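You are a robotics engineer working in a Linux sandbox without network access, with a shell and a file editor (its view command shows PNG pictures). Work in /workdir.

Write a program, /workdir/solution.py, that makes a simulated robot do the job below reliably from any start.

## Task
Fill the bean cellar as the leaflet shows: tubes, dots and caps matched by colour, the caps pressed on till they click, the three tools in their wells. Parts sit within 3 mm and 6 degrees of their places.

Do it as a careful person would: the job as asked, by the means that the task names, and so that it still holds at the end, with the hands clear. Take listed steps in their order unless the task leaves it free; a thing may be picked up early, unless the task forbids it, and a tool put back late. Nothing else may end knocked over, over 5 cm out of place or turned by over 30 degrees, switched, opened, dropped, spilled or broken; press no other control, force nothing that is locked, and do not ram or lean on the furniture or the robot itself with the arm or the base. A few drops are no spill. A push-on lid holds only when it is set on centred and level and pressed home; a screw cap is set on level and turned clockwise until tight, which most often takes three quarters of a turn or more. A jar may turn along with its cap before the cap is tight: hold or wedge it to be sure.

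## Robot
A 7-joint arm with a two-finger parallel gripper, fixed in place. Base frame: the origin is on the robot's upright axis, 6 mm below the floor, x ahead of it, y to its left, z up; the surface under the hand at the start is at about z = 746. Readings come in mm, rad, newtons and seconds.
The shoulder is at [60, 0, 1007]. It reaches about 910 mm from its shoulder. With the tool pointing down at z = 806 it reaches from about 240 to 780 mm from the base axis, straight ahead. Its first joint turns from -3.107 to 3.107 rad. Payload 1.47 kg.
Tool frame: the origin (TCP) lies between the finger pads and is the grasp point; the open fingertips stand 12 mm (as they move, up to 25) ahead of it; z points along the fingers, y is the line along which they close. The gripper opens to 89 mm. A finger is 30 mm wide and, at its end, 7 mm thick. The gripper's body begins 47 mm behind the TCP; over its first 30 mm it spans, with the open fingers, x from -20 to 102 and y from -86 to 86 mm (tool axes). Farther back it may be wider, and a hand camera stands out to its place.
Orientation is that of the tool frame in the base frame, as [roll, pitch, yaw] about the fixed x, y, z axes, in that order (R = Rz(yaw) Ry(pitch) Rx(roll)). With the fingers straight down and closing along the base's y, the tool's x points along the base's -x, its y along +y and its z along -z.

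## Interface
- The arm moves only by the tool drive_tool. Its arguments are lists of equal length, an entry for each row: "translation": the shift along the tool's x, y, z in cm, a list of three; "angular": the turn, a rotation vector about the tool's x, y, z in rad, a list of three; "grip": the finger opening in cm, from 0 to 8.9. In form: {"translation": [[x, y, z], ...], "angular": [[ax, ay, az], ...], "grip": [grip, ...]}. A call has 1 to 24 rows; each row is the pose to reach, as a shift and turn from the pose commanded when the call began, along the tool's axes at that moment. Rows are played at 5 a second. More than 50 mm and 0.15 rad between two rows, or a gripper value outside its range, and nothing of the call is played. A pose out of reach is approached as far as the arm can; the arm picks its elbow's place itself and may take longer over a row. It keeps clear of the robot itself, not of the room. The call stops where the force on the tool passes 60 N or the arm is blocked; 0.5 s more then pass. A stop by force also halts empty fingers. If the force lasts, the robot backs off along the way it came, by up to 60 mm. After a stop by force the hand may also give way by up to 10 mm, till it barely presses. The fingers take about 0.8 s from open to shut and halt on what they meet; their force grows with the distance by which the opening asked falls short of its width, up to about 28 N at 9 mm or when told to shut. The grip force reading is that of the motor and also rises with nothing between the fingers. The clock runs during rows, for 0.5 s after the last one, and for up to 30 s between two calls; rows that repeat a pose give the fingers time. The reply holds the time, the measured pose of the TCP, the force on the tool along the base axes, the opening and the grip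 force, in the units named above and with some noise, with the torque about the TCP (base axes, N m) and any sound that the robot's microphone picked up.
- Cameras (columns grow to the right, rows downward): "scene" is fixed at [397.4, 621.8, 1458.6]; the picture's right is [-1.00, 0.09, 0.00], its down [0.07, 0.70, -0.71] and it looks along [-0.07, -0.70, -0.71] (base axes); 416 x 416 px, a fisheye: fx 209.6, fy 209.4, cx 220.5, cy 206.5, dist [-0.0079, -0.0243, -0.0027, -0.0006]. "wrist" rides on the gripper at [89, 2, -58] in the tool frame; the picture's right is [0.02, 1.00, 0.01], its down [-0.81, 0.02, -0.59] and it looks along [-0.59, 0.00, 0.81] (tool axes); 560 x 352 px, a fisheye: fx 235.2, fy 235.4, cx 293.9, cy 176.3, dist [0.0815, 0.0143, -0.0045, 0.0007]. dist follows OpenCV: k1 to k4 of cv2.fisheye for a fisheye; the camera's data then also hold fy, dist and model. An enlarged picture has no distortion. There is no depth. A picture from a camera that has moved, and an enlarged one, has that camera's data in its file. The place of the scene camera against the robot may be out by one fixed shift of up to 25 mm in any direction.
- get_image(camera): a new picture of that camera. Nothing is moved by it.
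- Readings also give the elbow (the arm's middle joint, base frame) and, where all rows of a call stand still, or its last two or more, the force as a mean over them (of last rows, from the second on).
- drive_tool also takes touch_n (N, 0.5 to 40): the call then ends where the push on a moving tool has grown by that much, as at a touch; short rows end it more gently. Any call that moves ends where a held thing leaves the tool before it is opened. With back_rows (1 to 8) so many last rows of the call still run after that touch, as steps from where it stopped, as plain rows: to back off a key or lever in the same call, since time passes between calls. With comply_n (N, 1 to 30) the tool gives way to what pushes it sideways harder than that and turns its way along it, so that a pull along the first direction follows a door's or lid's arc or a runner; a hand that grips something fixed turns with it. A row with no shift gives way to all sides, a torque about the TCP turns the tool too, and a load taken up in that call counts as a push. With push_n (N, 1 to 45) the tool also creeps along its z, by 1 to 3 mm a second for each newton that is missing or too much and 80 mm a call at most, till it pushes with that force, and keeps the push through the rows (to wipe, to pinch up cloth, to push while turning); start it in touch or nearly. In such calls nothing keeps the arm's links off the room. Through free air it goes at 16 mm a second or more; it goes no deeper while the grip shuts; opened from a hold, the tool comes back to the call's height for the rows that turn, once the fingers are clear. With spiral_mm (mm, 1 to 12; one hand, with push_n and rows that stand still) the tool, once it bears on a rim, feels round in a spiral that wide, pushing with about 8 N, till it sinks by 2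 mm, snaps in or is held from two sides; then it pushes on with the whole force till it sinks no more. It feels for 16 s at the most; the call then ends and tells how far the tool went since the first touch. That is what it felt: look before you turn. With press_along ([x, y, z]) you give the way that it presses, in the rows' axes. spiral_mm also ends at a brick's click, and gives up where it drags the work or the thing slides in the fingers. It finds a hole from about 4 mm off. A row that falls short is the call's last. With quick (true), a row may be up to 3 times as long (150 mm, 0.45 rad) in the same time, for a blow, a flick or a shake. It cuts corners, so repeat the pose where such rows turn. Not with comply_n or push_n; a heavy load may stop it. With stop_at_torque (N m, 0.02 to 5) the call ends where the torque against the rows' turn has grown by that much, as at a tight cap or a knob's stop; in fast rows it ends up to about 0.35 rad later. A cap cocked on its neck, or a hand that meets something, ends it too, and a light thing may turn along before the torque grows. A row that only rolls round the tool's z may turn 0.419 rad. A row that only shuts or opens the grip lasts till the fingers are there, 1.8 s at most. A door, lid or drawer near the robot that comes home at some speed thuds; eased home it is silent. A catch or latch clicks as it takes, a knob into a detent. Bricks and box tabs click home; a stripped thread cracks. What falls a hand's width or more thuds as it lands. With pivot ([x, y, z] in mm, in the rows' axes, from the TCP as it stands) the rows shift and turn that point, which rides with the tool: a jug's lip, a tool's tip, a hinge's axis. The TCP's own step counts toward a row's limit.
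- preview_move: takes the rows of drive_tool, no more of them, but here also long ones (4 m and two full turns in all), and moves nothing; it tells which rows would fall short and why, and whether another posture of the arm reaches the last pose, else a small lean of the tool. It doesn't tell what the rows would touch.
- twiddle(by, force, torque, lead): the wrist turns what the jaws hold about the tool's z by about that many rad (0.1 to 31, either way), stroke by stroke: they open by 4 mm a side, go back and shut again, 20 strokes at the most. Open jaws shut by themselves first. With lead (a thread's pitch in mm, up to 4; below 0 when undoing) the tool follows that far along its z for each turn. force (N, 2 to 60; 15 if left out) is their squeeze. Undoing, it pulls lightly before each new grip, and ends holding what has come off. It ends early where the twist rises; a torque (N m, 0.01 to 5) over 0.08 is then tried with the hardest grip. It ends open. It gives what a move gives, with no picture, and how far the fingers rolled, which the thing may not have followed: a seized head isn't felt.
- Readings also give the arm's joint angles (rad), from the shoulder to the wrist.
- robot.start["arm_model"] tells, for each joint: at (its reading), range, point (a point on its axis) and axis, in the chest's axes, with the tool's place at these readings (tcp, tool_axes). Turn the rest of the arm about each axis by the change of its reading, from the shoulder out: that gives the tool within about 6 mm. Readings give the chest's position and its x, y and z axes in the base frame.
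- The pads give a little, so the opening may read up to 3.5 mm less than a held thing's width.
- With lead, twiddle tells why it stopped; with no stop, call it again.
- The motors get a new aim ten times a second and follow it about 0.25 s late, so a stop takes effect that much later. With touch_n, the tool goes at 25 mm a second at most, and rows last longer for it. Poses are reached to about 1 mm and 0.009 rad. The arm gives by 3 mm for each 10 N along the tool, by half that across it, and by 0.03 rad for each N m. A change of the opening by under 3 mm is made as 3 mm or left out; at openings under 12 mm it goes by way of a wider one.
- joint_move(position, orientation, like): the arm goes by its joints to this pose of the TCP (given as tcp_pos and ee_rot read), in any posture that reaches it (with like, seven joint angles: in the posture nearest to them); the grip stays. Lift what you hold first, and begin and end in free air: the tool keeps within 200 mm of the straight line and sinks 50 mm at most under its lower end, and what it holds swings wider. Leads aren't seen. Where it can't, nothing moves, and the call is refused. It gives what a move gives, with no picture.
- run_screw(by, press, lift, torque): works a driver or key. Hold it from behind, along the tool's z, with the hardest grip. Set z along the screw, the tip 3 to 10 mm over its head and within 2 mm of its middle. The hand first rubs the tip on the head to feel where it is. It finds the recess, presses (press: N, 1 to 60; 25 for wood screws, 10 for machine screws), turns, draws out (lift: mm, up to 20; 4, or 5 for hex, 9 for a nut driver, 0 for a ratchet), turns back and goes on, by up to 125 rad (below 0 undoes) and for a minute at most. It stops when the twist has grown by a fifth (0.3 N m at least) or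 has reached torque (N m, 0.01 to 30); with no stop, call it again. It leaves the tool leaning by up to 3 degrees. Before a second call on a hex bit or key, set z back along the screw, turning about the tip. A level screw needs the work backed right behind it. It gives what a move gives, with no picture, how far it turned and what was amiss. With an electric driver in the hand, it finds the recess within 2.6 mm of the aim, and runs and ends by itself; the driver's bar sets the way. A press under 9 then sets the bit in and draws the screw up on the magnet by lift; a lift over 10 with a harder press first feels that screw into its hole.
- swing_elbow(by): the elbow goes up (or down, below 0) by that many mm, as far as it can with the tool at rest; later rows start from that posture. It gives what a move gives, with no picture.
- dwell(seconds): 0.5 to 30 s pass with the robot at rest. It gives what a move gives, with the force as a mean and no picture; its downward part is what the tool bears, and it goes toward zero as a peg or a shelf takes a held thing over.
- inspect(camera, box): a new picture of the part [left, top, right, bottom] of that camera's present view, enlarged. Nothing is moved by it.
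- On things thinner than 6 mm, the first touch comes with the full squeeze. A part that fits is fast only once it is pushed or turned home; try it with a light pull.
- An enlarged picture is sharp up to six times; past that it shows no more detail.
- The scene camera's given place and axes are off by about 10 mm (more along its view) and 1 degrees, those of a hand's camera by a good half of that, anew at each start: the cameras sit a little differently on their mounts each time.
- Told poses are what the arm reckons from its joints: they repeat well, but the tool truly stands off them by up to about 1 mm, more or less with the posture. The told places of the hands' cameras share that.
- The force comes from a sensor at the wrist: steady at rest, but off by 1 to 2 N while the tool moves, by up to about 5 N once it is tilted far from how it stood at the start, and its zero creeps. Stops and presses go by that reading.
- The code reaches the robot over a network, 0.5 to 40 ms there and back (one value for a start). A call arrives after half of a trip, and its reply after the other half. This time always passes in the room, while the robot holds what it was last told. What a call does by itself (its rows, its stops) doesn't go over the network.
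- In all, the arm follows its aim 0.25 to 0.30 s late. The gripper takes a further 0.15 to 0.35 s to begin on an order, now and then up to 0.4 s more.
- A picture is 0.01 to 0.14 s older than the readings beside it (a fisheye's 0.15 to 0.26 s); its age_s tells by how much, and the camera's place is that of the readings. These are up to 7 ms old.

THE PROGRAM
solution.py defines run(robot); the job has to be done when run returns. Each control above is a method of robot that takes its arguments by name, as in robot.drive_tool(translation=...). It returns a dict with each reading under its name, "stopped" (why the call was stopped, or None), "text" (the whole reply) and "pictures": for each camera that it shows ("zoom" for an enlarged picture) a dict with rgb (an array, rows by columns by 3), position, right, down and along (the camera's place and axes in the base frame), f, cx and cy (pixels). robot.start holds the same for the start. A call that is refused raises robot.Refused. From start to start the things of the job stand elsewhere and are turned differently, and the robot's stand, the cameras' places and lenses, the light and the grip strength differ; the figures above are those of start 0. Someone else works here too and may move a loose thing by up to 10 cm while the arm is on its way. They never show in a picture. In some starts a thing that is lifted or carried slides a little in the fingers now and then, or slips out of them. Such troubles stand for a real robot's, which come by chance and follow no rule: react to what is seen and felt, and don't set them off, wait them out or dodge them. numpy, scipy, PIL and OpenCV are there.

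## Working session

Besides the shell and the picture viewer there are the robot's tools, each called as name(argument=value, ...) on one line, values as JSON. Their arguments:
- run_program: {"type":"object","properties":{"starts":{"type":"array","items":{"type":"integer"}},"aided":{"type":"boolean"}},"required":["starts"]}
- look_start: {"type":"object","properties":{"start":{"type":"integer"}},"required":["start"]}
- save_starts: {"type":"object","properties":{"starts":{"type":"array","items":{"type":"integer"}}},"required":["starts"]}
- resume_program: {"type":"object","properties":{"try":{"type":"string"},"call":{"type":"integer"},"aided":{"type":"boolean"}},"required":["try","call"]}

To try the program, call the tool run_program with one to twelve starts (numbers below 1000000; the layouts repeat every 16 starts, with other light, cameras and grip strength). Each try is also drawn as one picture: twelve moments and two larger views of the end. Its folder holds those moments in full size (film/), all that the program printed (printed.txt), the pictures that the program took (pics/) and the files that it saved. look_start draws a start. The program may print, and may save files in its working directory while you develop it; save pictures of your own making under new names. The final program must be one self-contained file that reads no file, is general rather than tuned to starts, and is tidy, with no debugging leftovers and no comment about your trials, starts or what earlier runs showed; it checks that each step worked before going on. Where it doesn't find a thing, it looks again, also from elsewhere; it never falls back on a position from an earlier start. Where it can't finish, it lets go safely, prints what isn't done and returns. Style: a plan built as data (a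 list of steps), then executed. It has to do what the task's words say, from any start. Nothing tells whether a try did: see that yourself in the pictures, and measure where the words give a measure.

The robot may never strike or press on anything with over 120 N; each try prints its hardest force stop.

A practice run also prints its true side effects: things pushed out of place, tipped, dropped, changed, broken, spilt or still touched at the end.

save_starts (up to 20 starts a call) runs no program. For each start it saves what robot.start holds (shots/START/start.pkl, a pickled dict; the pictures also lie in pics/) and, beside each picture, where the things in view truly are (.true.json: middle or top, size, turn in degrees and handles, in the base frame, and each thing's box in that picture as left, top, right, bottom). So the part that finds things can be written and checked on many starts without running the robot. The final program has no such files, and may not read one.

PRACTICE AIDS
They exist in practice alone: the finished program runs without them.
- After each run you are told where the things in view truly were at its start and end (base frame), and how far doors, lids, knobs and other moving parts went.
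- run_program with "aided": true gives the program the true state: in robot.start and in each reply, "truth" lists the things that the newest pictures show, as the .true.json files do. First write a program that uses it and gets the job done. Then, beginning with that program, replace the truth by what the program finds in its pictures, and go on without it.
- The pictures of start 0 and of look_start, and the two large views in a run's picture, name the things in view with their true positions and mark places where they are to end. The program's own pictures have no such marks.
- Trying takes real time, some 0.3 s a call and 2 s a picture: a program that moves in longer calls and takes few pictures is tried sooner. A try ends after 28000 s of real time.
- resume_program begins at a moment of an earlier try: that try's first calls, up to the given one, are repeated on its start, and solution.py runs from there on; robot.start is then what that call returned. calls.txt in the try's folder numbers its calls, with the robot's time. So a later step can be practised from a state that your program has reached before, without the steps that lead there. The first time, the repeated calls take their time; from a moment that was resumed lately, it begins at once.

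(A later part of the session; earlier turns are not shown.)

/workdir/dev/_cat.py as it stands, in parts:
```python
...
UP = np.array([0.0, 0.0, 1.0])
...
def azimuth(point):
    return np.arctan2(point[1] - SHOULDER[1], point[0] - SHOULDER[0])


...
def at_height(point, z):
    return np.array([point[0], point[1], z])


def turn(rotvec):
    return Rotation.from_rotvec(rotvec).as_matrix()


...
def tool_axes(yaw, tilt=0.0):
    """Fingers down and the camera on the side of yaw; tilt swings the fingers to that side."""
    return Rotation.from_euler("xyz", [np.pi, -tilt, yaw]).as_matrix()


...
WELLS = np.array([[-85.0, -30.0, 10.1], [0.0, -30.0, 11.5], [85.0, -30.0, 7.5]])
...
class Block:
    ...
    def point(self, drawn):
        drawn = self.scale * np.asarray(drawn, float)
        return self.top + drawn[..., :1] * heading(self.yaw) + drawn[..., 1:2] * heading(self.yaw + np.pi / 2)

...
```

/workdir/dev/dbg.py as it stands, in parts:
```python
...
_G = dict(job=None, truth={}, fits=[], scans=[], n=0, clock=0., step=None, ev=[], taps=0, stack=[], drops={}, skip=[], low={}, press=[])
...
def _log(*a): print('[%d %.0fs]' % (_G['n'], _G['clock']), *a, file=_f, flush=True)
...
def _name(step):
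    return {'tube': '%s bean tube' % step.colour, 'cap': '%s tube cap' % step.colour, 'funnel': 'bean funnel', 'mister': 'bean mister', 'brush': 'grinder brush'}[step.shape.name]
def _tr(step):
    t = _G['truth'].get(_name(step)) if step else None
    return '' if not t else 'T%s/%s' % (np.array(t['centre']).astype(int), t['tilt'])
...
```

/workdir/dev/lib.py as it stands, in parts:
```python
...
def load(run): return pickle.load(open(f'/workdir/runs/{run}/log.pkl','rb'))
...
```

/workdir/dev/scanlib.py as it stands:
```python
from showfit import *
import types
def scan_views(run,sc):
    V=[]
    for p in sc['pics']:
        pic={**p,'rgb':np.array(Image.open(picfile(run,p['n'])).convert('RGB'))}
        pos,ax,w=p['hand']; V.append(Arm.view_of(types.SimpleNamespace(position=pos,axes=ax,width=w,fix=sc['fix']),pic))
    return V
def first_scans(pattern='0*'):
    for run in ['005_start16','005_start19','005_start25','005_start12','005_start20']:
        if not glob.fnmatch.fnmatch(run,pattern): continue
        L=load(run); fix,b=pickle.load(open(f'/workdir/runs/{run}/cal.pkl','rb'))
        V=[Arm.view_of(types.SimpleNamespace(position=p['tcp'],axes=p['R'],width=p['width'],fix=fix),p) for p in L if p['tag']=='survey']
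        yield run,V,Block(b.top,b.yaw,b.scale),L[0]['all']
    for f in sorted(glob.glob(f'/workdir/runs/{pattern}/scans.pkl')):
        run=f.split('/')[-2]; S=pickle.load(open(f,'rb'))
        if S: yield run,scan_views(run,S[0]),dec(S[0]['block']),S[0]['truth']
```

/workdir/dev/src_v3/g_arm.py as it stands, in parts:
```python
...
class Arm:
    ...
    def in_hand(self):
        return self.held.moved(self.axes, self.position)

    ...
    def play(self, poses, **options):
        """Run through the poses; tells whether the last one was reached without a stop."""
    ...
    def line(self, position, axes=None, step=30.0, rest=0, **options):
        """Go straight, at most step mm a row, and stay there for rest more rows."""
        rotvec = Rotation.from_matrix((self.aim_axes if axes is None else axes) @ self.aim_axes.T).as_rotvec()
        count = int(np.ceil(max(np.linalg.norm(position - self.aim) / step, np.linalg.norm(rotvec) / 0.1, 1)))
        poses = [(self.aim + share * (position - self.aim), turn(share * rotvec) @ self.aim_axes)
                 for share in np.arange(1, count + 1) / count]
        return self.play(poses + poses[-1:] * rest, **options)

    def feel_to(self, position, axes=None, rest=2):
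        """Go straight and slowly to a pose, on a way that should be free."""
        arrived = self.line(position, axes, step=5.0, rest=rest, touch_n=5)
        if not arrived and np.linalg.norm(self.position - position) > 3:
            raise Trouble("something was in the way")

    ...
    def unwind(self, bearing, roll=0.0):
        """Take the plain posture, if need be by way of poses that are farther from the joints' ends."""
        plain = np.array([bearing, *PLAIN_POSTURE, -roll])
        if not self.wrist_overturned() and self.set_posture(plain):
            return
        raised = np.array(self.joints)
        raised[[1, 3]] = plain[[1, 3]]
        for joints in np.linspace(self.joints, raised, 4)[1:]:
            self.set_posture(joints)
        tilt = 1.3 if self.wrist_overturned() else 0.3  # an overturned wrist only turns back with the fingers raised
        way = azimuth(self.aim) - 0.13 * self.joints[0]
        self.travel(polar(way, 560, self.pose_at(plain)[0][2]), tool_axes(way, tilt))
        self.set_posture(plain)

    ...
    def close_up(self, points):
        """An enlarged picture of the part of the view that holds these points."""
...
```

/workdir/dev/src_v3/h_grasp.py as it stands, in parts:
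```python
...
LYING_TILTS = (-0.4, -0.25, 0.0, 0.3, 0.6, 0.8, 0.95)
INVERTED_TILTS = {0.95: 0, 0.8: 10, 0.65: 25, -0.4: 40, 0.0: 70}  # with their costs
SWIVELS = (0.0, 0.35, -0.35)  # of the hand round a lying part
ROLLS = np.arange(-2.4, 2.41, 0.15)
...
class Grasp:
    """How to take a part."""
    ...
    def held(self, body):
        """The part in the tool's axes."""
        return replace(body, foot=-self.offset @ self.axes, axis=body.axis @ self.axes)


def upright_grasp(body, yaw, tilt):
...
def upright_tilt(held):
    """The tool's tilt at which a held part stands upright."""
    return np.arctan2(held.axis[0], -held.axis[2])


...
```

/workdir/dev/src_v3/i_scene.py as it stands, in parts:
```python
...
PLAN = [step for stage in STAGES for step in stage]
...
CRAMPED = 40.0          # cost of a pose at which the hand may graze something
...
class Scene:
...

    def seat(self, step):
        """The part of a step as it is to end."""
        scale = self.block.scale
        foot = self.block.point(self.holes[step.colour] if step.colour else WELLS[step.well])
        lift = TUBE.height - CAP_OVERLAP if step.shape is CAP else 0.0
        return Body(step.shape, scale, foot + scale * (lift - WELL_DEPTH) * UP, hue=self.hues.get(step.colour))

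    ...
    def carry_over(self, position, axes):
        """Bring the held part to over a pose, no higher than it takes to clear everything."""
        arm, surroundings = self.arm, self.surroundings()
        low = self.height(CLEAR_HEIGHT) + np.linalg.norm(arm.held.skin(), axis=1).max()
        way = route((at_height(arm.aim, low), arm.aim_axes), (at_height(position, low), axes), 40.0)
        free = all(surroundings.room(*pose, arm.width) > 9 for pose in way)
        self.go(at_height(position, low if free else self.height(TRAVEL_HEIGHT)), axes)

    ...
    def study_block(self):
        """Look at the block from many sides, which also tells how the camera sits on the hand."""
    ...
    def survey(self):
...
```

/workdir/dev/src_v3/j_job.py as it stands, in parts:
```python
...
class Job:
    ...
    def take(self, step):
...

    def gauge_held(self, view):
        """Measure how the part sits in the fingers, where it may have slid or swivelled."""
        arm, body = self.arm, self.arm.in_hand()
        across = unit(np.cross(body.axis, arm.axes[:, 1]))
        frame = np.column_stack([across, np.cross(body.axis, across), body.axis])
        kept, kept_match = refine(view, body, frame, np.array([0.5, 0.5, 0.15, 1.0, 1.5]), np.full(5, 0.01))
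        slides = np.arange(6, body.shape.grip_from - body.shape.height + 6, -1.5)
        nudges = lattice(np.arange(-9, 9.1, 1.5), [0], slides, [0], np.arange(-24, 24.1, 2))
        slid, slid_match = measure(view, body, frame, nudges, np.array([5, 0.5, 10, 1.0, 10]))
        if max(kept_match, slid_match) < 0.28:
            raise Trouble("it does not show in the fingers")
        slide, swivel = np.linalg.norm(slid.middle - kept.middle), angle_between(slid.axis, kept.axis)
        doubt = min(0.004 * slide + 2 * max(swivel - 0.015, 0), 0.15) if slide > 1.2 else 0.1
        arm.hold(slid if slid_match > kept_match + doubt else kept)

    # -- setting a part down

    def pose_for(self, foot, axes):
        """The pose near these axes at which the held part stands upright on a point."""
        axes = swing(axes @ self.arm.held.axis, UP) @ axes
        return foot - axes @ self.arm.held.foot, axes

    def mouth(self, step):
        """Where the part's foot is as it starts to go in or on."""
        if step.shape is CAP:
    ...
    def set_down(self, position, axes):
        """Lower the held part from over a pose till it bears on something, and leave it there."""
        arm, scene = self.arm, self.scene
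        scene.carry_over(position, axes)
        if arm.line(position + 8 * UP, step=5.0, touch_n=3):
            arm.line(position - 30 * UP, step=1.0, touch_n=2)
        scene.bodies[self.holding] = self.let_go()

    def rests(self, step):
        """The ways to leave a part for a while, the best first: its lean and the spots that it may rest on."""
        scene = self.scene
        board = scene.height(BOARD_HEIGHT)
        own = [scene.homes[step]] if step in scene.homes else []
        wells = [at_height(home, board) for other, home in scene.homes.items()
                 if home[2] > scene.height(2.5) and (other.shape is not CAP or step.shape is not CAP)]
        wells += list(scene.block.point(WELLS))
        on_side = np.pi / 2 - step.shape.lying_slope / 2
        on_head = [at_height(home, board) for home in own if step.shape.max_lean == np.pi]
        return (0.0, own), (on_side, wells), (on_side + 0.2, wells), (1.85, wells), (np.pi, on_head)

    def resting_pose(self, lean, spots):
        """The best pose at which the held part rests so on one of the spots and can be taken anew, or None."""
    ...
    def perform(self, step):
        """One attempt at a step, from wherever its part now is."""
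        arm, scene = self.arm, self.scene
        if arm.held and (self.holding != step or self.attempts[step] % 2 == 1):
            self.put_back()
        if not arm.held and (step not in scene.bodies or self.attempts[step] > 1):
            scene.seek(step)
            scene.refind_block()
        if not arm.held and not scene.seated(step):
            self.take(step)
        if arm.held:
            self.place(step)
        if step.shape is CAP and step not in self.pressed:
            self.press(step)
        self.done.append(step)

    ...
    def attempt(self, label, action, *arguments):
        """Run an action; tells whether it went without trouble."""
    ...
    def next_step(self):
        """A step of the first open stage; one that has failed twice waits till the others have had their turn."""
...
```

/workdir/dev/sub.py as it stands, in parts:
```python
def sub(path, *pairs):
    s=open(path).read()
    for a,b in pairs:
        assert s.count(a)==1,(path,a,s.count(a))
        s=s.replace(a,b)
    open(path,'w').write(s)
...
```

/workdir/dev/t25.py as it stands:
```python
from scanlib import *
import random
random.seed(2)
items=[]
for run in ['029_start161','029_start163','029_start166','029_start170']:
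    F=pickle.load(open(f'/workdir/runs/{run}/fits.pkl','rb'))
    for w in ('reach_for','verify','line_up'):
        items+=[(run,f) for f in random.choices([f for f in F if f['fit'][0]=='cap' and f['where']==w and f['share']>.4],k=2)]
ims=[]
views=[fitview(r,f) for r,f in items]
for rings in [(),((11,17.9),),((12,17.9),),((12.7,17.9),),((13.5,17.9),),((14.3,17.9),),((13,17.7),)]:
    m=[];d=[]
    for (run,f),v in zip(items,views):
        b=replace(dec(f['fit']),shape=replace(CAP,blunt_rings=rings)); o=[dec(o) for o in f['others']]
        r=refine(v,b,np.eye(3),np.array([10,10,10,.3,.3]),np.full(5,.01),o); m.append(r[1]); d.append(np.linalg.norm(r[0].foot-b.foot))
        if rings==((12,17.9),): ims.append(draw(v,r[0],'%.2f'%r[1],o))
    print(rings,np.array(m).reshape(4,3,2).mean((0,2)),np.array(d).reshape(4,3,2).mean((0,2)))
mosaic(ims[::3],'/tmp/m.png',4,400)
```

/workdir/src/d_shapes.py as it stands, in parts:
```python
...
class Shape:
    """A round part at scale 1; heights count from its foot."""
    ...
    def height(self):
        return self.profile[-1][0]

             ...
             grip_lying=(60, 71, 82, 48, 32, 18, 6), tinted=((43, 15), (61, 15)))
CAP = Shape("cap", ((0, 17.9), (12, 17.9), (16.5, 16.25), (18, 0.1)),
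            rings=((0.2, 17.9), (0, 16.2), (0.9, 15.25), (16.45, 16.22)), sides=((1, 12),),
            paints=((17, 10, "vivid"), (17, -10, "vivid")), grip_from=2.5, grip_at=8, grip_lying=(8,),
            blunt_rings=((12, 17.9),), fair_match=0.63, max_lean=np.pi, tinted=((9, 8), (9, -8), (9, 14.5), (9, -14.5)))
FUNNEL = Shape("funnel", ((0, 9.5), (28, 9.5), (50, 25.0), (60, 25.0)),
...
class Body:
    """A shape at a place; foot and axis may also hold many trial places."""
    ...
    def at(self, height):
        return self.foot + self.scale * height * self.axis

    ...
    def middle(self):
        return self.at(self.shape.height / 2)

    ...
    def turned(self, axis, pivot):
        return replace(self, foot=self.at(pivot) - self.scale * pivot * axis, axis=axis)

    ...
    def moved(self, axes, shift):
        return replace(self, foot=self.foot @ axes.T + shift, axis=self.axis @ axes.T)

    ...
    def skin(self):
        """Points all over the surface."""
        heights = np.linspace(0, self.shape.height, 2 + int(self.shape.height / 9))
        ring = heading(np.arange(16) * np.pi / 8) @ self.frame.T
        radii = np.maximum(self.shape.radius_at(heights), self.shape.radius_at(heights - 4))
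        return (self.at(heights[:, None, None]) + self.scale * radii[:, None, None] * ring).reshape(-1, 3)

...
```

View /tmp/m.png

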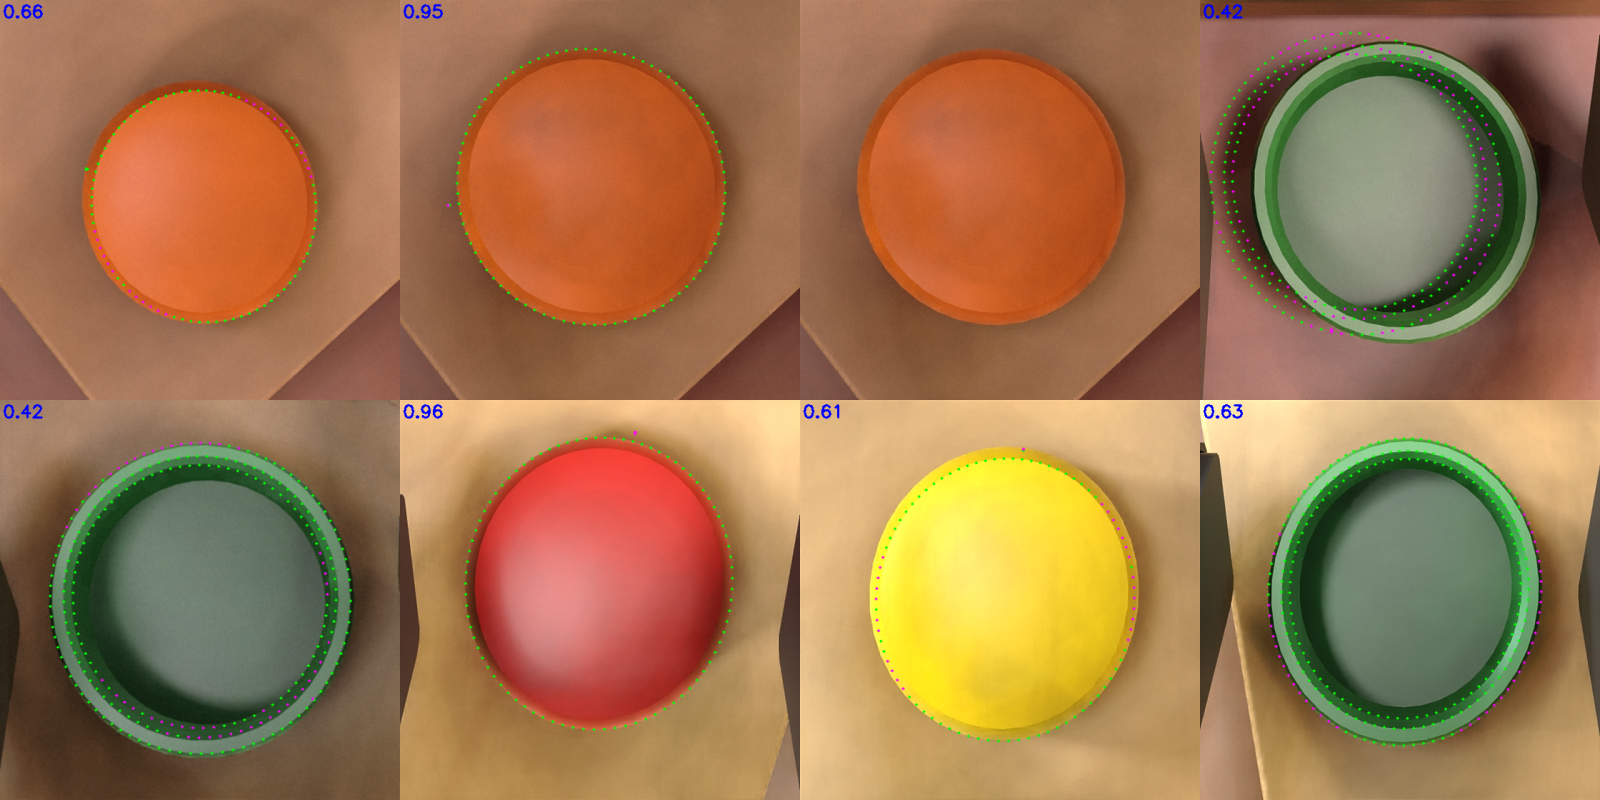

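```bash
cd /workdir/dev && sed -i "s/items+=\[(run,f) for f in random.sample(\(.*\),2)\]/items+=[(run,f) for f in random.choices(\1,k=2)]/" t25.py && python3 -c "
import pickle,collections
for s in (161,163,166,170):
    F=pickle.load(open('/workdir/runs/029_start%d/fits.pkl'%s,'rb'))
    d=collections.defaultdict(list)
    for f in F:
        if f['fit'][0]=='cap': d[f['where']].append(round(float(f['share']),2))
    print({k:(len(v),min(v),max(v)) for k,v in d.items()})"; sed -i "s/f\['share'\]>.7/f['share']>.4/" t25.py; OMP_NUM_THREADS=1 python3 t25.py
```

```text
{'reach_for': (20, 0.03, 0.97), 'gauge_held': (12, 0.75, 0.87), 'verify': (13, 0.86, 0.98), 'confirm': (18, 0.0, 0.99)}
{'reach_for': (18, 0.9, 1.0), 'gauge_held': (12, 0.77, 0.85), 'verify': (12, 0.88, 0.96)}
{'reach_for': (18, 0.92, 0.99), 'gauge_held': (12, 0.73, 0.83), 'verify': (12, 0.91, 0.97)}
{'reach_for': (20, 0.11, 1.0), 'gauge_held': (12, 0.71, 0.92), 'verify': (13, 0.78, 0.99), 'confirm': (18, 0.0, 1.0)}Traceback (most recent call last):
  File "/workdir/dev/t25.py", line 8, in <module>
    items+=[(run,f) for f in random.choices([f for f in F if f['fit'][0]=='cap' and f['where']==w and f['share']>.4],k=2)]
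                             ~~~~~~~~~~~~~~^^^^^^^^^^^^^^^^^^^^^^^^^^^^^^^^^^^^^^^^^^^^^^^^^^^^^^^^^^^^^^^^^^^^^^^^^^^^^^
    return [population[floor(random() * n)] for i in _repeat(None, k)]
            ~~~~~~~~~~^^^^^^^^^^^^^^^^^^^^^
IndexError: list index out of range
```

```bash
cd /workdir/dev && sed -i "s/'line_up'/'gauge_held'/" t25.py; OMP_NUM_THREADS=1 python3 t25.py
```

```text
() [0.95 0.93 0.8 ] [0.04 0.03 0.03]
((11, 17.9),) [0.93 0.9  0.81] [0.18 0.17 0.11]
((12, 17.9),) [0.93 0.9  0.8 ] [0.27 0.32 0.11]
((12.7, 17.9),) [0.96 0.94 0.81] [0.24 0.32 0.04]
((13.5, 17.9),) [0.96 0.94 0.8 ] [0.14 0.13 0.19]
((14.3, 17.9),) [0.85 0.85 0.73] [0.39 0.29 0.2 ]
((13, 17.7),) [0.96 0.93 0.8 ] [0.33 0.39 0.15]
```

```bash
cd /workdir && python3 - <<'E'
import sys; sys.path.insert(0,'dev')
from sub import *
sub('src/d_shapes.py',
('CAP = Shape("cap", ((0, 17.9), (12, 17.9),','CAP = Shape("cap", ((0, 17.9), (13.2, 17.9),'),
('blunt_rings=((12, 17.9),), fair_match=0.63, max_lean=np.pi, tinted=((9, 8), (9, -8), (9, 14.5), (9, -14.5)))',
 'blunt_rings=((13.2, 17.9),), fair_match=0.63, max_lean=np.pi, tinted=((9, 13.5), (9, -13.5)))'))
sub('src/g_arm.py',('raised = np.array(self.joints)','raised = np.clip(self.joints, -2.9, 2.9)'))
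sub('src/h_grasp.py',('INVERTED_TILTS = {0.95: 0, 0.8: 10, 0.65: 25, -0.4: 40, 0.0: 70}','INVERTED_TILTS = {0.95: 0, 0.8: 25, 0.65: 30, -0.4: 45, 0.0: 55}'))
sub('src/j_job.py',
('''    def gauge_held(self, view):
        """Measure how the part sits in the fingers, where it may have slid or swivelled."""
''','''    def gauge_held(self, view, play=24):
        """Measure how the part sits in the fingers, where it may have slid, or swivelled by so many degrees."""
'''),
('np.arange(-24, 24.1, 2))','np.linspace(-play, play, 25))'),
('''    # -- setting a part down
''','''    def roll_over(self):
        """Swivel a cap that was taken upside down: press its side on the ground and lean the hand back over it."""
        arm, scene = self.arm, self.scene
        position, axes = self.origin
        lay, hub, surroundings = arm.held.moved(axes, position), arm.held.at(CAP.height / 3), scene.surroundings()
        ways = []
        for spot, roll in itertools.product((at_height(lay.middle, lay.bottom), *scene.flat_spots()), ROLLS):
            leans = [tool_axes(azimuth(spot) + roll, tilt) for tilt in np.linspace(-0.42, 0.9, 14)]
            poses = [(spot + arm.width / 2 * UP - lean @ hub, lean) for lean in leans]
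            cost = surroundings.cost(*poses[0], arm.width) + surroundings.cost(*poses[-1], arm.width)
            ways.append((cost + 3 * abs(abs(roll) - 0.7) + (spot[2] - scene.height(0)) / 4, poses))
        cost, poses = min(ways, key=lambda way: way[0])
        if cost > CRAMPED:
            return
        scene.carry_over(*poses[0])
        arm.feel_to(poses[0][0] + 8 * UP)
        arm.line(arm.aim - 14 * UP, step=1.5, touch_n=4)
        arm.play(poses[:1] * 3 + poses, push_n=24, press_along=(-UP @ arm.aim_axes).tolist())
        arm.held = arm.held.turned(arm.held.axis @ turn((0, 0.75, 0)), CAP.height / 3)
        arm.line(arm.aim + 30 * UP, step=7.0, rest=2)
        self.gauge_held(arm.close_up(arm.in_hand().skin()), play=60)

    # -- setting a part down
'''),
('''        wells = [at_height(home, board) for other, home in scene.homes.items()
                 if home[2] > scene.height(2.5) and (other.shape is not CAP or step.shape is not CAP)]
        wells += list(scene.block.point(WELLS))
''','''        wells = [at_height(home, board) for home in scene.homes.values() if home[2] > scene.height(2.5)]
        wells = [] if step.shape is CAP else [*wells, *scene.block.point(WELLS)]  # a cap topples from its side
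'''),
('''            self.take(step)
        if arm.held:
''','''            self.take(step)
            if step.shape is CAP and -2.27 < upright_tilt(arm.held) < -1.1:
                self.roll_over()
        if arm.held:
'''))
sub('src/i_scene.py',
('''    def seat(self, step):''','''    def flat_spots(self):
        """Where parts have stood on the table or on top of a board."""
        return [home for home in self.homes.values() if abs(home[2] - self.height(7)) > 4.5]

    def seat(self, step):'''))
E
python3 - <<'E'
import sys; sys.path.insert(0,'/workdir/dev')
from lib import *
a=tool_axes(0,0.95); ax=-UP@a
b=Body(CAP,1,np.zeros(3),ax); print(upright_tilt(b), upright_tilt(replace(b,axis=ax@turn((0,.75,0)))))
E
cat > dev/exp8.py <<'E'

def _true(arm, step):
    arm.robot.get_image(camera='wrist')
    return _G['truth'].get(_name(step))
_ro = Job.roll_over
def _roll(self):
    ut, n = upright_tilt(self.arm.held), _G['n']; _log('ROLL')
    _ro(self); b = self.arm.in_hand()
    print(n, 'roll ut %.2f>%.2f' % (ut, upright_tilt(self.arm.held)), 'hub', self.arm.held.at(6).round(), '%s/%.0f' % (b.middle.round(), np.degrees(b.lean)), _tr(_G['step']))
Job.roll_over = _roll

def _work(self):
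    sc, arm = self.scene, self.arm
    _G['job'] = self
    sc.study_block(); sc.survey()
    for k, step in enumerate(PLAN[6:9]):
        _G['step'] = step
        try:
            body = sc.bodies[step]; sur = sc.surroundings(step)
            gs = [Grasp(*upright_grasp(body, azimuth(body.foot) + r, 0.85), 50, 3 * abs(abs(r) - .8)) for r in ROLLS]
            g = min(gs, key=lambda g: g.cost + sur.cost(body.foot + g.offset, g.axes, 50))
            self.choose_grasp = lambda s: g
            self.take(step); del self.choose_grasp
            self.set_down(*self.resting_pose(1.7, [sc.block.point((x, -32)) for x in (-42, 42)]))
            t = _true(arm, step)
            if not (t and t['tilt'] > 170): print('flip', step, t and t['tilt']); continue
            sc.bodies[step] = replace(body, foot=np.array(t['centre']) + 9 * UP, axis=-UP)
            self.attempts[step] = 3; self.tried[step].clear(); self.take(step)
            spots = [at_height(sc.block.point((x, -140)), sc.height(0)) for x in (-40, 0, 40)] if k == 1 else [at_height(sc.homes[step], sc.height(16))]
            self.set_down(*self.resting_pose(np.pi, spots))
        except (Trouble, TypeError) as e:
            print('prep', _G['n'], e); self.__dict__.pop('choose_grasp', None)
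            if arm.held: self.set_down(*self.origin)
    self.tried.clear(); self.attempts.clear(); _G['ev'].clear()
    print('PREPARED', _G['n'])
    _G['skip'] = [str(s) for s in PLAN[:3] + PLAN[6:9]]
    while step := self.next_step():
        self.attempts[step] += 1
        self.attempt('%d %s' % (_G['n'], step), self.perform, step)
Job.work = _work
MAX_ATTEMPTS = 5
E
dev/mk.sh dev/exp8.py; awk 'length>120' src/*.py
```

```text
-2.1915926535897934 -1.4415926535897932
2096 solution.py
```

run_program(starts=[161,162,163,164,167,169], aided=true)

```text
start 161: the program ran to its end; ended at 1303 s after 598 calls; force stops 0; side effects: none; picture: runs/036_start161/film.png
truly, at the start (base frame, mm): bean cellar block middle [482.0, 363.0, 761.0], turned 48.0 degrees; red bean tube middle [662.0, 164.0, 790.0], turned -11.0 degrees; orange bean tube middle [216.0, 691.0, 785.0], turned 48.0 degrees; yellow bean tube middle [612.0, 205.0, 790.0], turned -35.0 degrees; green bean tube middle [617.0, 110.0, 790.0], turned -131.0 degrees; blue bean tube middle [567.0, 152.0, 790.0], turned 113.0 degrees; purple bean tube middle [667.0, 68.0, 790.0], turned 166.0 degrees; bean funnel middle [221.0, 497.0, 776.0], turned 140.0 degrees; grinder brush middle [685.0, 269.0, 788.0], turned 90.0 degrees; red tube cap middle [308.0, 561.0, 766.0], turned -7.0 degrees; orange tube cap middle [295.0, 640.0, 766.0], turned 6.0 degrees; yellow tube cap middle [251.0, 591.0, 766.0], turned 77.0 degrees; green tube cap middle [325.0, 511.0, 766.0], turned 142.0 degrees; blue tube cap middle [373.0, 540.0, 766.0], turned 84.0 degrees; purple tube cap middle [347.0, 611.0, 766.0], turned -147.0 degrees
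truly, at the end (base frame, mm): bean cellar block middle [481.0, 363.0, 761.0], turned 48.0 degrees; red bean tube middle [385.0, 298.0, 797.0], turned 31.0 degrees; orange bean tube middle [416.0, 332.0, 797.0], turned 19.0 degrees; yellow bean tube middle [445.0, 365.0, 797.0], turned -7.0 degrees; green bean tube middle [617.0, 110.0, 790.0], turned -131.0 degrees; blue bean tube middle [567.0, 152.0, 790.0], turned 113.0 degrees; purple bean tube middle [667.0, 68.0, 790.0], turned 166.0 degrees; bean funnel middle [220.0, 499.0, 776.0], turned 140.0 degrees; bean mister middle [761.0, 204.0, 783.0], turned 9.0 degrees; grinder brush middle [685.0, 269.0, 788.0], turned 90.0 degrees; red tube cap middle [491.0, 271.0, 759.0], turned -133.0 degrees; orange tube cap middle [298.0, 637.0, 766.0], turned -164.0 degrees; yellow tube cap middle [248.0, 593.0, 766.0], turned -80.0 degrees; green tube cap middle [325.0, 512.0, 766.0], turned 142.0 degrees; blue tube cap middle [373.0, 541.0, 766.0], turned 84.0 degrees; purple tube cap middle [347.0, 613.0, 766.0], turned -147.0 degrees
flip red cap 103
prep 83 <run_path>._hook.<locals>.new() argument after * must be an iterable, not NoneType
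flip yellow cap 97
PREPARED 108
189 red cap: it is no longer where it was
193 red cap: there is no good way to take it
228 orange cap: held like this, there is no room for the hand at its place
242 orange cap: held like this, there is no room for the hand at its place
274 yellow cap: it is no longer where it was
280 yellow cap: it has shifted
350 roll ut -1.48>-1.42 hub [-8.  0. 19.] [253. 591. 785.]/133 T[253 590 786]/133
324 red cap: held like this, there is no room for the hand at its place
366 red cap: something was in the way
422 roll ut -2.19>-1.97 hub [-12.   0.  19.] [251. 592. 782.]/164 T[249 593 784]/177
389 orange cap: held like this, there is no room for the hand at its place
471 roll ut -2.19>-2.42 hub [-8. -0. 19.] [246. 595. 785.]/170 T[247 594 785]/177
438 orange cap: held like this, there is no room for the hand at its place
510 roll ut -2.19>-2.02 hub [-8.  0. 17.] [248. 594. 783.]/167 T[247 594 782]/178
486 yellow cap: held like this, there is no room for the hand at its place
558 roll ut -2.19>-2.43 hub [-8.  0. 19.] [249. 593. 785.]/169 T[251 592 785]/177
531 yellow cap: held like this, there is no room for the hand at its place
573 red cap: it has shifted
Not done: red cap, orange cap, yellow cap
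swings 20 missed taps 2 snaps [] real 1811 cpu 203 110:out of reach, approached as far as the arm can: ro ; 257:out of reach, approached as far as the arm can: ro ; 269:out of reach, approached as far as the arm can: ro ; 282:out of reach, approached as far as the arm can: ro ; 338:out of reach, approached as far as the arm can: ro ; 341:out of reach, approached as far as the arm can: ro ; 358:slid 3 ; 360:out of reach, approached as far as the arm can: ro ; 380:out of reach, approached as far as the arm can: ro ; 383:out of reach, approached as far as the arm can: ro ; 396:out of reach, approached as far as the arm can: ro ; 397:FLIP ; 402:jm

start 162: the program ran to its end; ended at 1437 s after 648 calls; force stops 0; side effects: none; picture: runs/036_start162/film.png
truly, at the start (base frame, mm): bean cellar block middle [396.0, 279.0, 753.0], turned 55.0 degrees; red bean tube middle [344.0, 499.0, 781.0], turned -87.0 degrees; orange bean tube middle [205.0, 532.0, 781.0], turned -157.0 degrees; yellow bean tube middle [252.0, 490.0, 781.0], turned -28.0 degrees; green bean tube middle [297.0, 541.0, 781.0], turned -177.0 degrees; blue bean tube middle [299.0, 449.0, 781.0], turned -133.0 degrees; purple bean tube middle [250.0, 583.0, 781.0], turned -40.0 degrees; bean funnel middle [720.0, 125.0, 767.0], turned 74.0 degrees; grinder brush middle [227.0, 390.0, 779.0], turned 43.0 degrees; red tube cap middle [613.0, -14.0, 757.0], turned 77.0 degrees; orange tube cap middle [650.0, 51.0, 757.0], turned -61.0 degrees; yellow tube cap middle [623.0, 91.0, 757.0], turned -24.0 degrees; green tube cap middle [652.0, -42.0, 757.0], turned 80.0 degrees; blue tube cap middle [585.0, 40.0, 757.0], turned -24.0 degrees; purple tube cap middle [690.0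, 14.0, 757.0], turned 32.0 degrees; tube cap board middle [675.0, 68.0, 741.0], turned -38.0 degrees
truly, at the end (base frame, mm): bean cellar block middle [396.0, 279.0, 753.0], turned 55.0 degrees; red bean tube middle [313.0, 205.0, 787.0], turned -99.0 degrees; orange bean tube middle [338.0, 241.0, 787.0], turned 160.0 degrees; yellow bean tube middle [361.0, 277.0, 787.0], turned -56.0 degrees; green bean tube middle [297.0, 541.0, 781.0], turned -177.0 degrees; blue bean tube middle [299.0, 449.0, 781.0], turned -133.0 degrees; purple bean tube middle [250.0, 583.0, 781.0], turned -40.0 degrees; bean funnel middle [722.0, 125.0, 767.0], turned 74.0 degrees; grinder brush middle [227.0, 390.0, 779.0], turned 43.0 degrees; red tube cap middle [613.0, -14.0, 757.0], turned -127.0 degrees; orange tube cap middle [474.0, 275.0, 751.0], turned -133.0 degrees; yellow tube cap middle [624.0, 90.0, 757.0], turned -32.0 degrees; green tube cap middle [654.0, -42.0, 757.0], turned 80.0 degrees; blue tube cap middle [587.0, 41.0, 757.0], turned -22.0 degrees; purple tube cap middle [692.0, 14.0, 757.0], turned 32.0 degrees; tube cap board middle [677.0, 68.0, 741.0], turned -38.0 degrees
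flip orange cap 99
PREPARED 134
225 roll ut -2.19>-2.39 hub [-9. -1. 19.] [654.  48. 775.]/172 T[653  49 776]/172
215 red cap: held like this, there is no room for the hand at its place
264 roll ut -2.19>-2.36 hub [-14.  -0.  18.] [611. -13. 771.]/174 T[611 -14 775]/177
239 red cap: held like this, there is no room for the hand at its place
283 orange cap: it is no longer where it was
291 orange cap: it is no longer where it was
360 roll ut -2.20>-1.19 hub [-10.  -0.  15.] [625.  91. 775.]/120 T[624  91 775]/120
348 yellow cap: held like this, there is no room for the hand at its place
403 roll ut -2.19>-2.42 hub [-8. -0. 18.] [616.  82. 779.]/170 T[615  79 779]/163
373 yellow cap: held like this, there is no room for the hand at its place
443 roll ut -2.19>-1.03 hub [-11.  -0.  15.] [612. -12. 776.]/94 T[613 -13 778]/97
417 red cap: held like this, there is no room for the hand at its place
482 roll ut -2.19>-2.37 hub [-13.   0.  21.] [591. -14. 768.]/172 T[591 -12 775]/180
456 red cap: held like this, there is no room for the hand at its place
498 orange cap: it is no longer where it was
520 orange cap: it is no longer where it was
540 yellow cap: it slipped out of the fingers
592 roll ut -2.20>-2.04 hub [-8. -0. 17.] [621.  87. 778.]/169 T[622  86 777]/175
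567 yellow cap: held like this, there is no room for the hand at its place
631 roll ut -2.19>-2.37 hub [-15.  -0.  24.] [655.  46. 766.]/172 T[655  46 776]/180
605 red cap: held like this, there is no room for the hand at its place
Not done: red cap, orange cap, yellow cap
swings 12 missed taps 1 snaps [] real 2032 cpu 213 138:jm ; 139:jm ; 140:jm ; 142:jm ; 190:out of reach, approached as far as the arm can: ro ; 232:slid 5 ; 234:out of reach, approached as far as the arm can: ro ; 253:out of reach, approached as far as the arm can: ro ; 271:slid 8 ; 274:REFUSED joint_move ; 274:jm ; 275:jm ; 276:jm ; 278:jm ; 279:FLIP ; 286:out of reach, approached as far as the arm can: ro ; 287:out of reach, approached as far as the arm can: ro ; 288:jm ; 307:out of reach, approached as far as the arm can: ro ; 329:out of reach, approached as far as the arm can: ro ; 335:jm ; 351:jm ; 374:FLIP ; 376:jm ; 377:jm ; 378:jm ; 38

start 163: the program ran to its end; ended at 1336 s after 612 calls; force stops 0; side effects: none; picture: runs/036_start163/film.png
truly, at the start (base frame, mm): bean cellar block middle [473.0, -124.0, 765.0], turned -15.0 degrees; red bean tube middle [554.0, 202.0, 796.0], turned -70.0 degrees; orange bean tube middle [458.0, 285.0, 790.0], turned -145.0 degrees; yellow bean tube middle [474.0, 141.0, 796.0], turned 42.0 degrees; green bean tube middle [609.0, 93.0, 790.0], turned -40.0 degrees; blue bean tube middle [547.0, 134.0, 796.0], turned 19.0 degrees; purple bean tube middle [467.0, 72.0, 796.0], turned 0.0 degrees; bean funnel middle [577.0, -424.0, 781.0], turned -107.0 degrees; bean mister middle [530.0, 286.0, 783.0], turned -85.0 degrees; grinder brush middle [369.0, 97.0, 793.0], turned -128.0 degrees; red tube cap middle [488.0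, -326.0, 770.0], turned 167.0 degrees; orange tube cap middle [448.0, -467.0, 770.0], turned 22.0 degrees; yellow tube cap middle [371.0, -488.0, 770.0], turned -41.0 degrees; green tube cap middle [380.0, -418.0, 770.0], turned 67.0 degrees; blue tube cap middle [423.0, -321.0, 770.0], turned -71.0 degrees; purple tube cap middle [477.0, -403.0, 770.0], turned 74.0 degrees
truly, at the end (base frame, mm): 
PREPARED 154
237 roll ut -2.19>-1.41 hub [-12.  -0.  18.] [ 484. -326.  789.]/132 T[ 484 -326  793]/134
226 red cap: held like this, there is no room for the hand at its place
276 roll ut -2.19>-0.64 hub [-9. -0. 12.] [ 478. -323.  794.]/88 T[ 478 -323  794]/88
311 roll ut -2.19>-2.28 hub [-9. -0. 18.] [ 494. -325.  791.]/178 T[ 493 -326  791]/175
299 orange cap: held like this, there is no room for the hand at its place
356 roll ut -2.19>-1.46 hub [-13.   0.  20.] [ 486. -326.  788.]/135 T[ 486 -326  793]/137
325 orange cap: held like this, there is no room for the hand at its place
381 roll ut -2.19>-1.96 hub [-9. -0. 18.] [ 487. -325.  795.]/164 T[ 487 -325  795]/165
369 yellow cap: held like this, there is no room for the hand at its place
420 roll ut -2.19>-1.46 hub [-12.  -0.  19.] [ 485. -326.  787.]/135 T[ 486 -327  792]/137
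395 yellow cap: held like this, there is no room for the hand at its place
433 orange cap: the arm did not get there
467 orange cap: held like this, there is no room for the hand at its place
472 yellow cap: something was in the way
520 yellow cap: something was in the way
588 roll ut -2.19>-2.45 hub [-7. -0. 18.] [462. 285. 778.]/168 T[460 285 778]/171
550 orange cap: held like this, there is no room for the hand at its place
Not done: orange cap, yellow cap
swings 9 missed taps 0 snaps [0] real 2009 cpu 180 165:out of reach, approached as far as the arm can: ro ; 180:out of reach, approached as far as the arm can: ro ; 244:slid 3 ; 253:jm ; 283:slid 3 ; 302:jm ; 313:out of reach, approached as far as the arm can: ro ; 319:slid 5 ; 321:FLIP ; 328:jm ; 329:jm ; 330:jm ; 332:jm ; 345:out of reach, approached as far as the arm can: ro ; 363:slid 4 ; 372:jm ; 388:slid 4 ; 390:out of reach, approached as far as the arm can: ro ; 409:out of reach, approached as far as the arm can: ro ; 427:slid 3 ; 436:jm ; 461:out of reach, approached as far as the arm can: ro ; 462:FLIP ; 462:out of reach, approached

start 164: the program ran to its end; ended at 1254 s after 585 calls; force stops 0; side effects: none; picture: runs/036_start164/film.png
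truly, at the start (base frame, mm): bean cellar block middle [540.0, 379.0, 765.0], turned 9.0 degrees; red bean tube middle [323.0, 667.0, 792.0], turned 145.0 degrees; orange bean tube middle [234.0, 659.0, 787.0], turned -50.0 degrees; yellow bean tube middle [390.0, 546.0, 792.0], turned -138.0 degrees; green bean tube middle [497.0, 636.0, 787.0], turned 52.0 degrees; blue bean tube middle [374.0, 634.0, 792.0], turned -162.0 degrees; purple bean tube middle [339.0, 579.0, 792.0], turned 107.0 degrees; bean funnel middle [751.0, 239.0, 779.0], turned 147.0 degrees; bean mister middle [172.0, 582.0, 780.0], turned 159.0 degrees; grinder brush middle [330.0, 480.0, 790.0], turned -41.0 degrees; red tube cap middle [692.0, 148.0, 769.0], turned -112.0 degrees; orange tube cap middle [598.0, 149.0, 769.0], turned 122.0 degrees; yellow tube cap middle [628.0, 111.0, 769.0], turned 13.0 degrees; green tube cap middle [748.0, 139.0, 769.0], turned 117.0 degrees; blue tube cap middle [630.0, 202.0, 769.0], turned -160.0 degrees; purple tube cap middle [712.0, 85.0, 769.0], turned -10.0 degrees
truly, at the end (base frame, mm): 
flip orange cap None
flip yellow cap None
PREPARED 117
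203 roll ut -2.20>-2.32 hub [-16.  -0.   8.] [595. 146. 777.]/175 
193 red cap: held like this, there is no room for the hand at its place
268 roll ut -2.19>-0.99 hub [-14.   0.  12.] [598. 153. 778.]/108 
303 orange cap: it is no longer where it was
354 roll ut -2.19>-0.94 hub [-15.  -0.  13.] [599. 153. 777.]/105 T[598 150 787]/88
308 orange cap: held like this, there is no room for the hand at its place
368 yellow cap: it is no longer where it was
374 yellow cap: something was in the way
463 roll ut -2.14>-2.28 hub [-17.  -0.   8.] [598. 152. 772.]/177 
415 orange cap: held like this, there is no room for the hand at its place
476 orange cap: it is no longer where it was
517 yellow cap: something was in the way
537 yellow cap: something was in the way
560 orange cap: it is no longer where it was
Not done: orange cap, yellow cap
swings 24 missed taps 0 snaps [22] real 1815 cpu 255 120:out of reach, approached as far as the arm can: ro ; 131:out of reach, approached as far as the arm can: ro ; 156:out of reach, approached as far as the arm can: ro ; 158:slid 4 ; 210:slid 18 ; 212:out of reach, approached as far as the arm can: ro ; 213:FLIP ; 220:jm ; 221:jm ; 222:jm ; 224:jm ; 237:out of reach, approached as far as the arm can: ro ; 275:slid 7 ; 277:out of reach, approached as far as the arm can: ro ; 278:out of reach, approached as far as the arm can: ro ; 279:jm ; 281:slid 7 ; 342:out of reach, approached as far as the arm can: ro ; 345:out of reach, approached as far

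start 167: the program ran to its end; ended at 1029 s after 510 calls; force stops 0; side effects: cellar cap red is still touched; picture: runs/036_start167/film.png
truly, at the start (base frame, mm): bean cellar block middle [478.0, 323.0, 761.0], turned -58.0 degrees; red bean tube middle [620.0, 35.0, 789.0], turned -172.0 degrees; orange bean tube middle [551.0, 137.0, 789.0], turned -172.0 degrees; yellow bean tube middle [190.0, 635.0, 784.0], turned -128.0 degrees; green bean tube middle [586.0, 86.0, 789.0], turned -14.0 degrees; blue bean tube middle [675.0, 72.0, 789.0], turned 53.0 degrees; purple bean tube middle [641.0, 123.0, 789.0], turned -37.0 degrees; bean funnel middle [266.0, 517.0, 775.0], turned -3.0 degrees; bean mister middle [484.0, 75.0, 782.0], turned -61.0 degrees; grinder brush middle [537.0, -4.0, 787.0], turned -40.0 degrees; red tube cap middle [199.0, 439.0, 766.0], turned 146.0 degrees; orange tube cap middle [227.0, 344.0, 766.0], turned 178.0 degrees; green tube cap middle [239.0, 404.0, 766.0], turned 134.0 degrees; purple tube cap middle [188.0, 393.0, 766.0], turned 15.0 degrees; bean tube board middle [570.0, 75.0, 750.0], turned -56.0 degrees; bean cellar leaflet middle [649.0, 513.0, 875.0], turned -55.0 degrees
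truly, at the end (base frame, mm): bean cellar block middle [478.0, 323.0, 761.0], turned -58.0 degrees; red bean tube middle [444.0, 429.0, 795.0], turned -120.0 degrees; orange bean tube middle [466.0, 392.0, 795.0], turned 121.0 degrees; yellow bean tube middle [489.0, 356.0, 795.0], turned 111.0 degrees; green bean tube middle [586.0, 86.0, 789.0], turned -14.0 degrees; blue bean tube middle [675.0, 72.0, 789.0], turned 53.0 degrees; purple bean tube middle [641.0, 123.0, 789.0], turned -37.0 degrees; bean funnel middle [266.0, 517.0, 775.0], turned -3.0 degrees; bean mister middle [484.0, 75.0, 782.0], turned -61.0 degrees; grinder brush middle [537.0, -4.0, 787.0], turned -40.0 degrees; red tube cap middle [311.0, 415.0, 923.0], turned 109.0 degrees; orange tube cap middle [466.0, 392.0, 834.0], turned 2.0 degrees; green tube cap middle [239.0, 403.0, 766.0], turned 133.0 degrees; purple tube cap middle [188.0, 393.0, 766.0], turned 15.0 degrees; tube cap board middle [224.0, 460.0, 750.0], turned -36.0 degrees; bean cellar leaflet middle [649.0, 513.0, 875.0], turned -55.0 degrees
prep 75 the arm did not get there
flip orange cap 0
PREPARED 145
232 roll ut -2.18>-2.36 hub [-8.  0. 15.] [196. 633. 766.]/173 T[196 634 766]/179
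221 red cap: held like this, there is no room for the hand at its place
246 red cap: it is no longer where it was
266 orange cap: it is no longer where it was
358 roll ut -2.19>-2.37 hub [-8.  1. 19.] [181. 639. 774.]/149 T[181 640 774]/138
346 yellow cap: held like this, there is no room for the hand at its place
409 roll ut -2.19>-2.39 hub [-8.  0. 17.] [194. 634. 768.]/171 T[194 634 767]/177
384 yellow cap: held like this, there is no room for the hand at its place
424 red cap: the arm did not get there
462 red cap: the arm did not get there
468 yellow cap: the arm did not get there
476 yellow cap: the arm did not get there
484 red cap: the arm did not get there
withdrawing: the arm did not get there
Not done: red cap, yellow cap
swings 15 missed taps 1 snaps [15] real 1521 cpu 116 148:jm ; 207:out of reach, approached as far as the arm can: ro ; 240:slid 8 ; 249:jm ; 269:out of reach, approached as far as the arm can: ro ; 290:out of reach, approached as far as the arm can: ro ; 319:out of reach, approached as far as the arm can: ro ; 349:out of reach, approached as far as the arm can: ro ; 360:out of reach, approached as far as the arm can: ro ; 361:FLIP ; 361:out of reach, approached as far as the arm can: ro ; 362:out of reach, approached as far as the arm can: ro ; 363:jm ; 364:jm ; 365:REFUSED joint_move ; 366:REFUSED joint_move ; 370:out of reach, approached as fa

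start 169: the program ran to its end; ended at 1596 s after 739 calls; force stops 0; side effects: none; picture: runs/036_start169/film.png
truly, at the start (base frame, mm): bean cellar block middle [406.0, 279.0, 755.0], turned -43.0 degrees; red bean tube middle [597.0, 181.0, 785.0], turned 172.0 degrees; orange bean tube middle [647.0, 135.0, 785.0], turned -115.0 degrees; yellow bean tube middle [647.0, 234.0, 785.0], turned 124.0 degrees; green bean tube middle [382.0, 484.0, 780.0], turned 51.0 degrees; blue bean tube middle [696.0, 188.0, 785.0], turned 55.0 degrees; purple bean tube middle [696.0, 89.0, 785.0], turned -13.0 degrees; bean funnel middle [229.0, 555.0, 770.0], turned -174.0 degrees; bean mister middle [542.0, 98.0, 778.0], turned -3.0 degrees; grinder brush middle [617.0, 28.0, 783.0], turned 169.0 degrees; red tube cap middle [218.0, 432.0, 760.0], turned 147.0 degrees; orange tube cap middle [133.0, 521.0, 760.0], turned -125.0 degrees; yellow tube cap middle [123.0, 424.0, 760.0], turned 28.0 degrees; green tube cap middle [150.0, 375.0, 760.0], turned 0.0 degrees; blue tube cap middle [80.0, 476.0, 760.0], turned -101.0 degrees; purple tube cap middle [162.0, 466.0, 760.0], turned 78.0 degrees
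truly, at the end (base frame, mm): bean cellar block middle [406.0, 280.0, 755.0], turned -43.0 degrees; red bean tube middle [340.0, 380.0, 792.0], turned -143.0 degrees; orange bean tube middle [374.0, 349.0, 792.0], turned -150.0 degrees; yellow bean tube middle [409.0, 317.0, 792.0], turned 91.0 degrees; green bean tube middle [382.0, 484.0, 780.0], turned 51.0 degrees; blue bean tube middle [696.0, 188.0, 785.0], turned 55.0 degrees; purple bean tube middle [696.0, 89.0, 785.0], turned -13.0 degrees; bean funnel middle [229.0, 561.0, 770.0], turned -176.0 degrees; bean mister middle [542.0, 98.0, 778.0], turned -3.0 degrees; grinder brush middle [617.0, 28.0, 783.0], turned 169.0 degrees; red tube cap middle [387.0, 184.0, 744.0], turned -44.0 degrees; orange tube cap middle [374.0, 349.0, 834.0], turned -32.0 degrees; yellow tube cap middle [125.0, 431.0, 760.0], turned 150.0 degrees; green tube cap middle [145.0, 383.0, 760.0], turned -2.0 degrees; blue tube cap middle [79.0, 488.0, 760.0], turned -102.0 degrees; purple tube cap middle [160.0, 474.0, 760.0], turned 76.0 degrees
prep 63 something was in the way
PREPARED 156
228 red cap: something was in the way
236 red cap: it is no longer where it was
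270 roll ut -2.20>-2.27 hub [-11.   0.   5.] [277. 201. 767.]/179 T[275 203 768]/157
260 orange cap: held like this, there is no room for the hand at its place
311 roll ut -2.19>-0.54 hub [-17.   0.  10.] [124. 527. 770.]/83 T[124 529 781]/89
286 orange cap: it did not go in
374 roll ut -2.19>-1.50 hub [-9.  0. 17.] [124. 421. 785.]/138 T[124 421 785]/139
355 yellow cap: held like this, there is no room for the hand at its place
413 roll ut -2.19>-2.41 hub [-9.  0. 20.] [125. 421. 804.]/114 T[125 422 806]/101
387 yellow cap: held like this, there is no room for the hand at its place
426 red cap: something was in the way
447 red cap: something was in the way
630 roll ut -2.20>-0.95 hub [-14.  -0.   9.] [132. 521. 773.]/106 T[132 523 782]/104
606 yellow cap: held like this, there is no room for the hand at its place
651 yellow cap: it stuck on the way in
711 red cap: something was in the way
Not done: red cap, yellow cap
swings 17 missed taps 19 snaps [0] real 2338 cpu 272 158:out of reach, approached as far as the arm can: ro ; 238:out of reach, approached as far as the arm can: ro ; 251:out of reach, approached as far as the arm can: ro ; 279:slid 18 ; 281:out of reach, approached as far as the arm can: ro ; 288:out of reach, approached as far as the arm can: ro ; 318:slid 11 ; 320:out of reach, approached as far as the arm can: ro ; 355:the tool went since the first touch: [-0.1, -0.8,  ; 365:out of reach, approached as far as the arm can: ro ; 390:jm ; 417:stopped in row 2: the arm was blocked (arm near th ; 418:stopped in row 1: the arm was blocked (arm nea
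```

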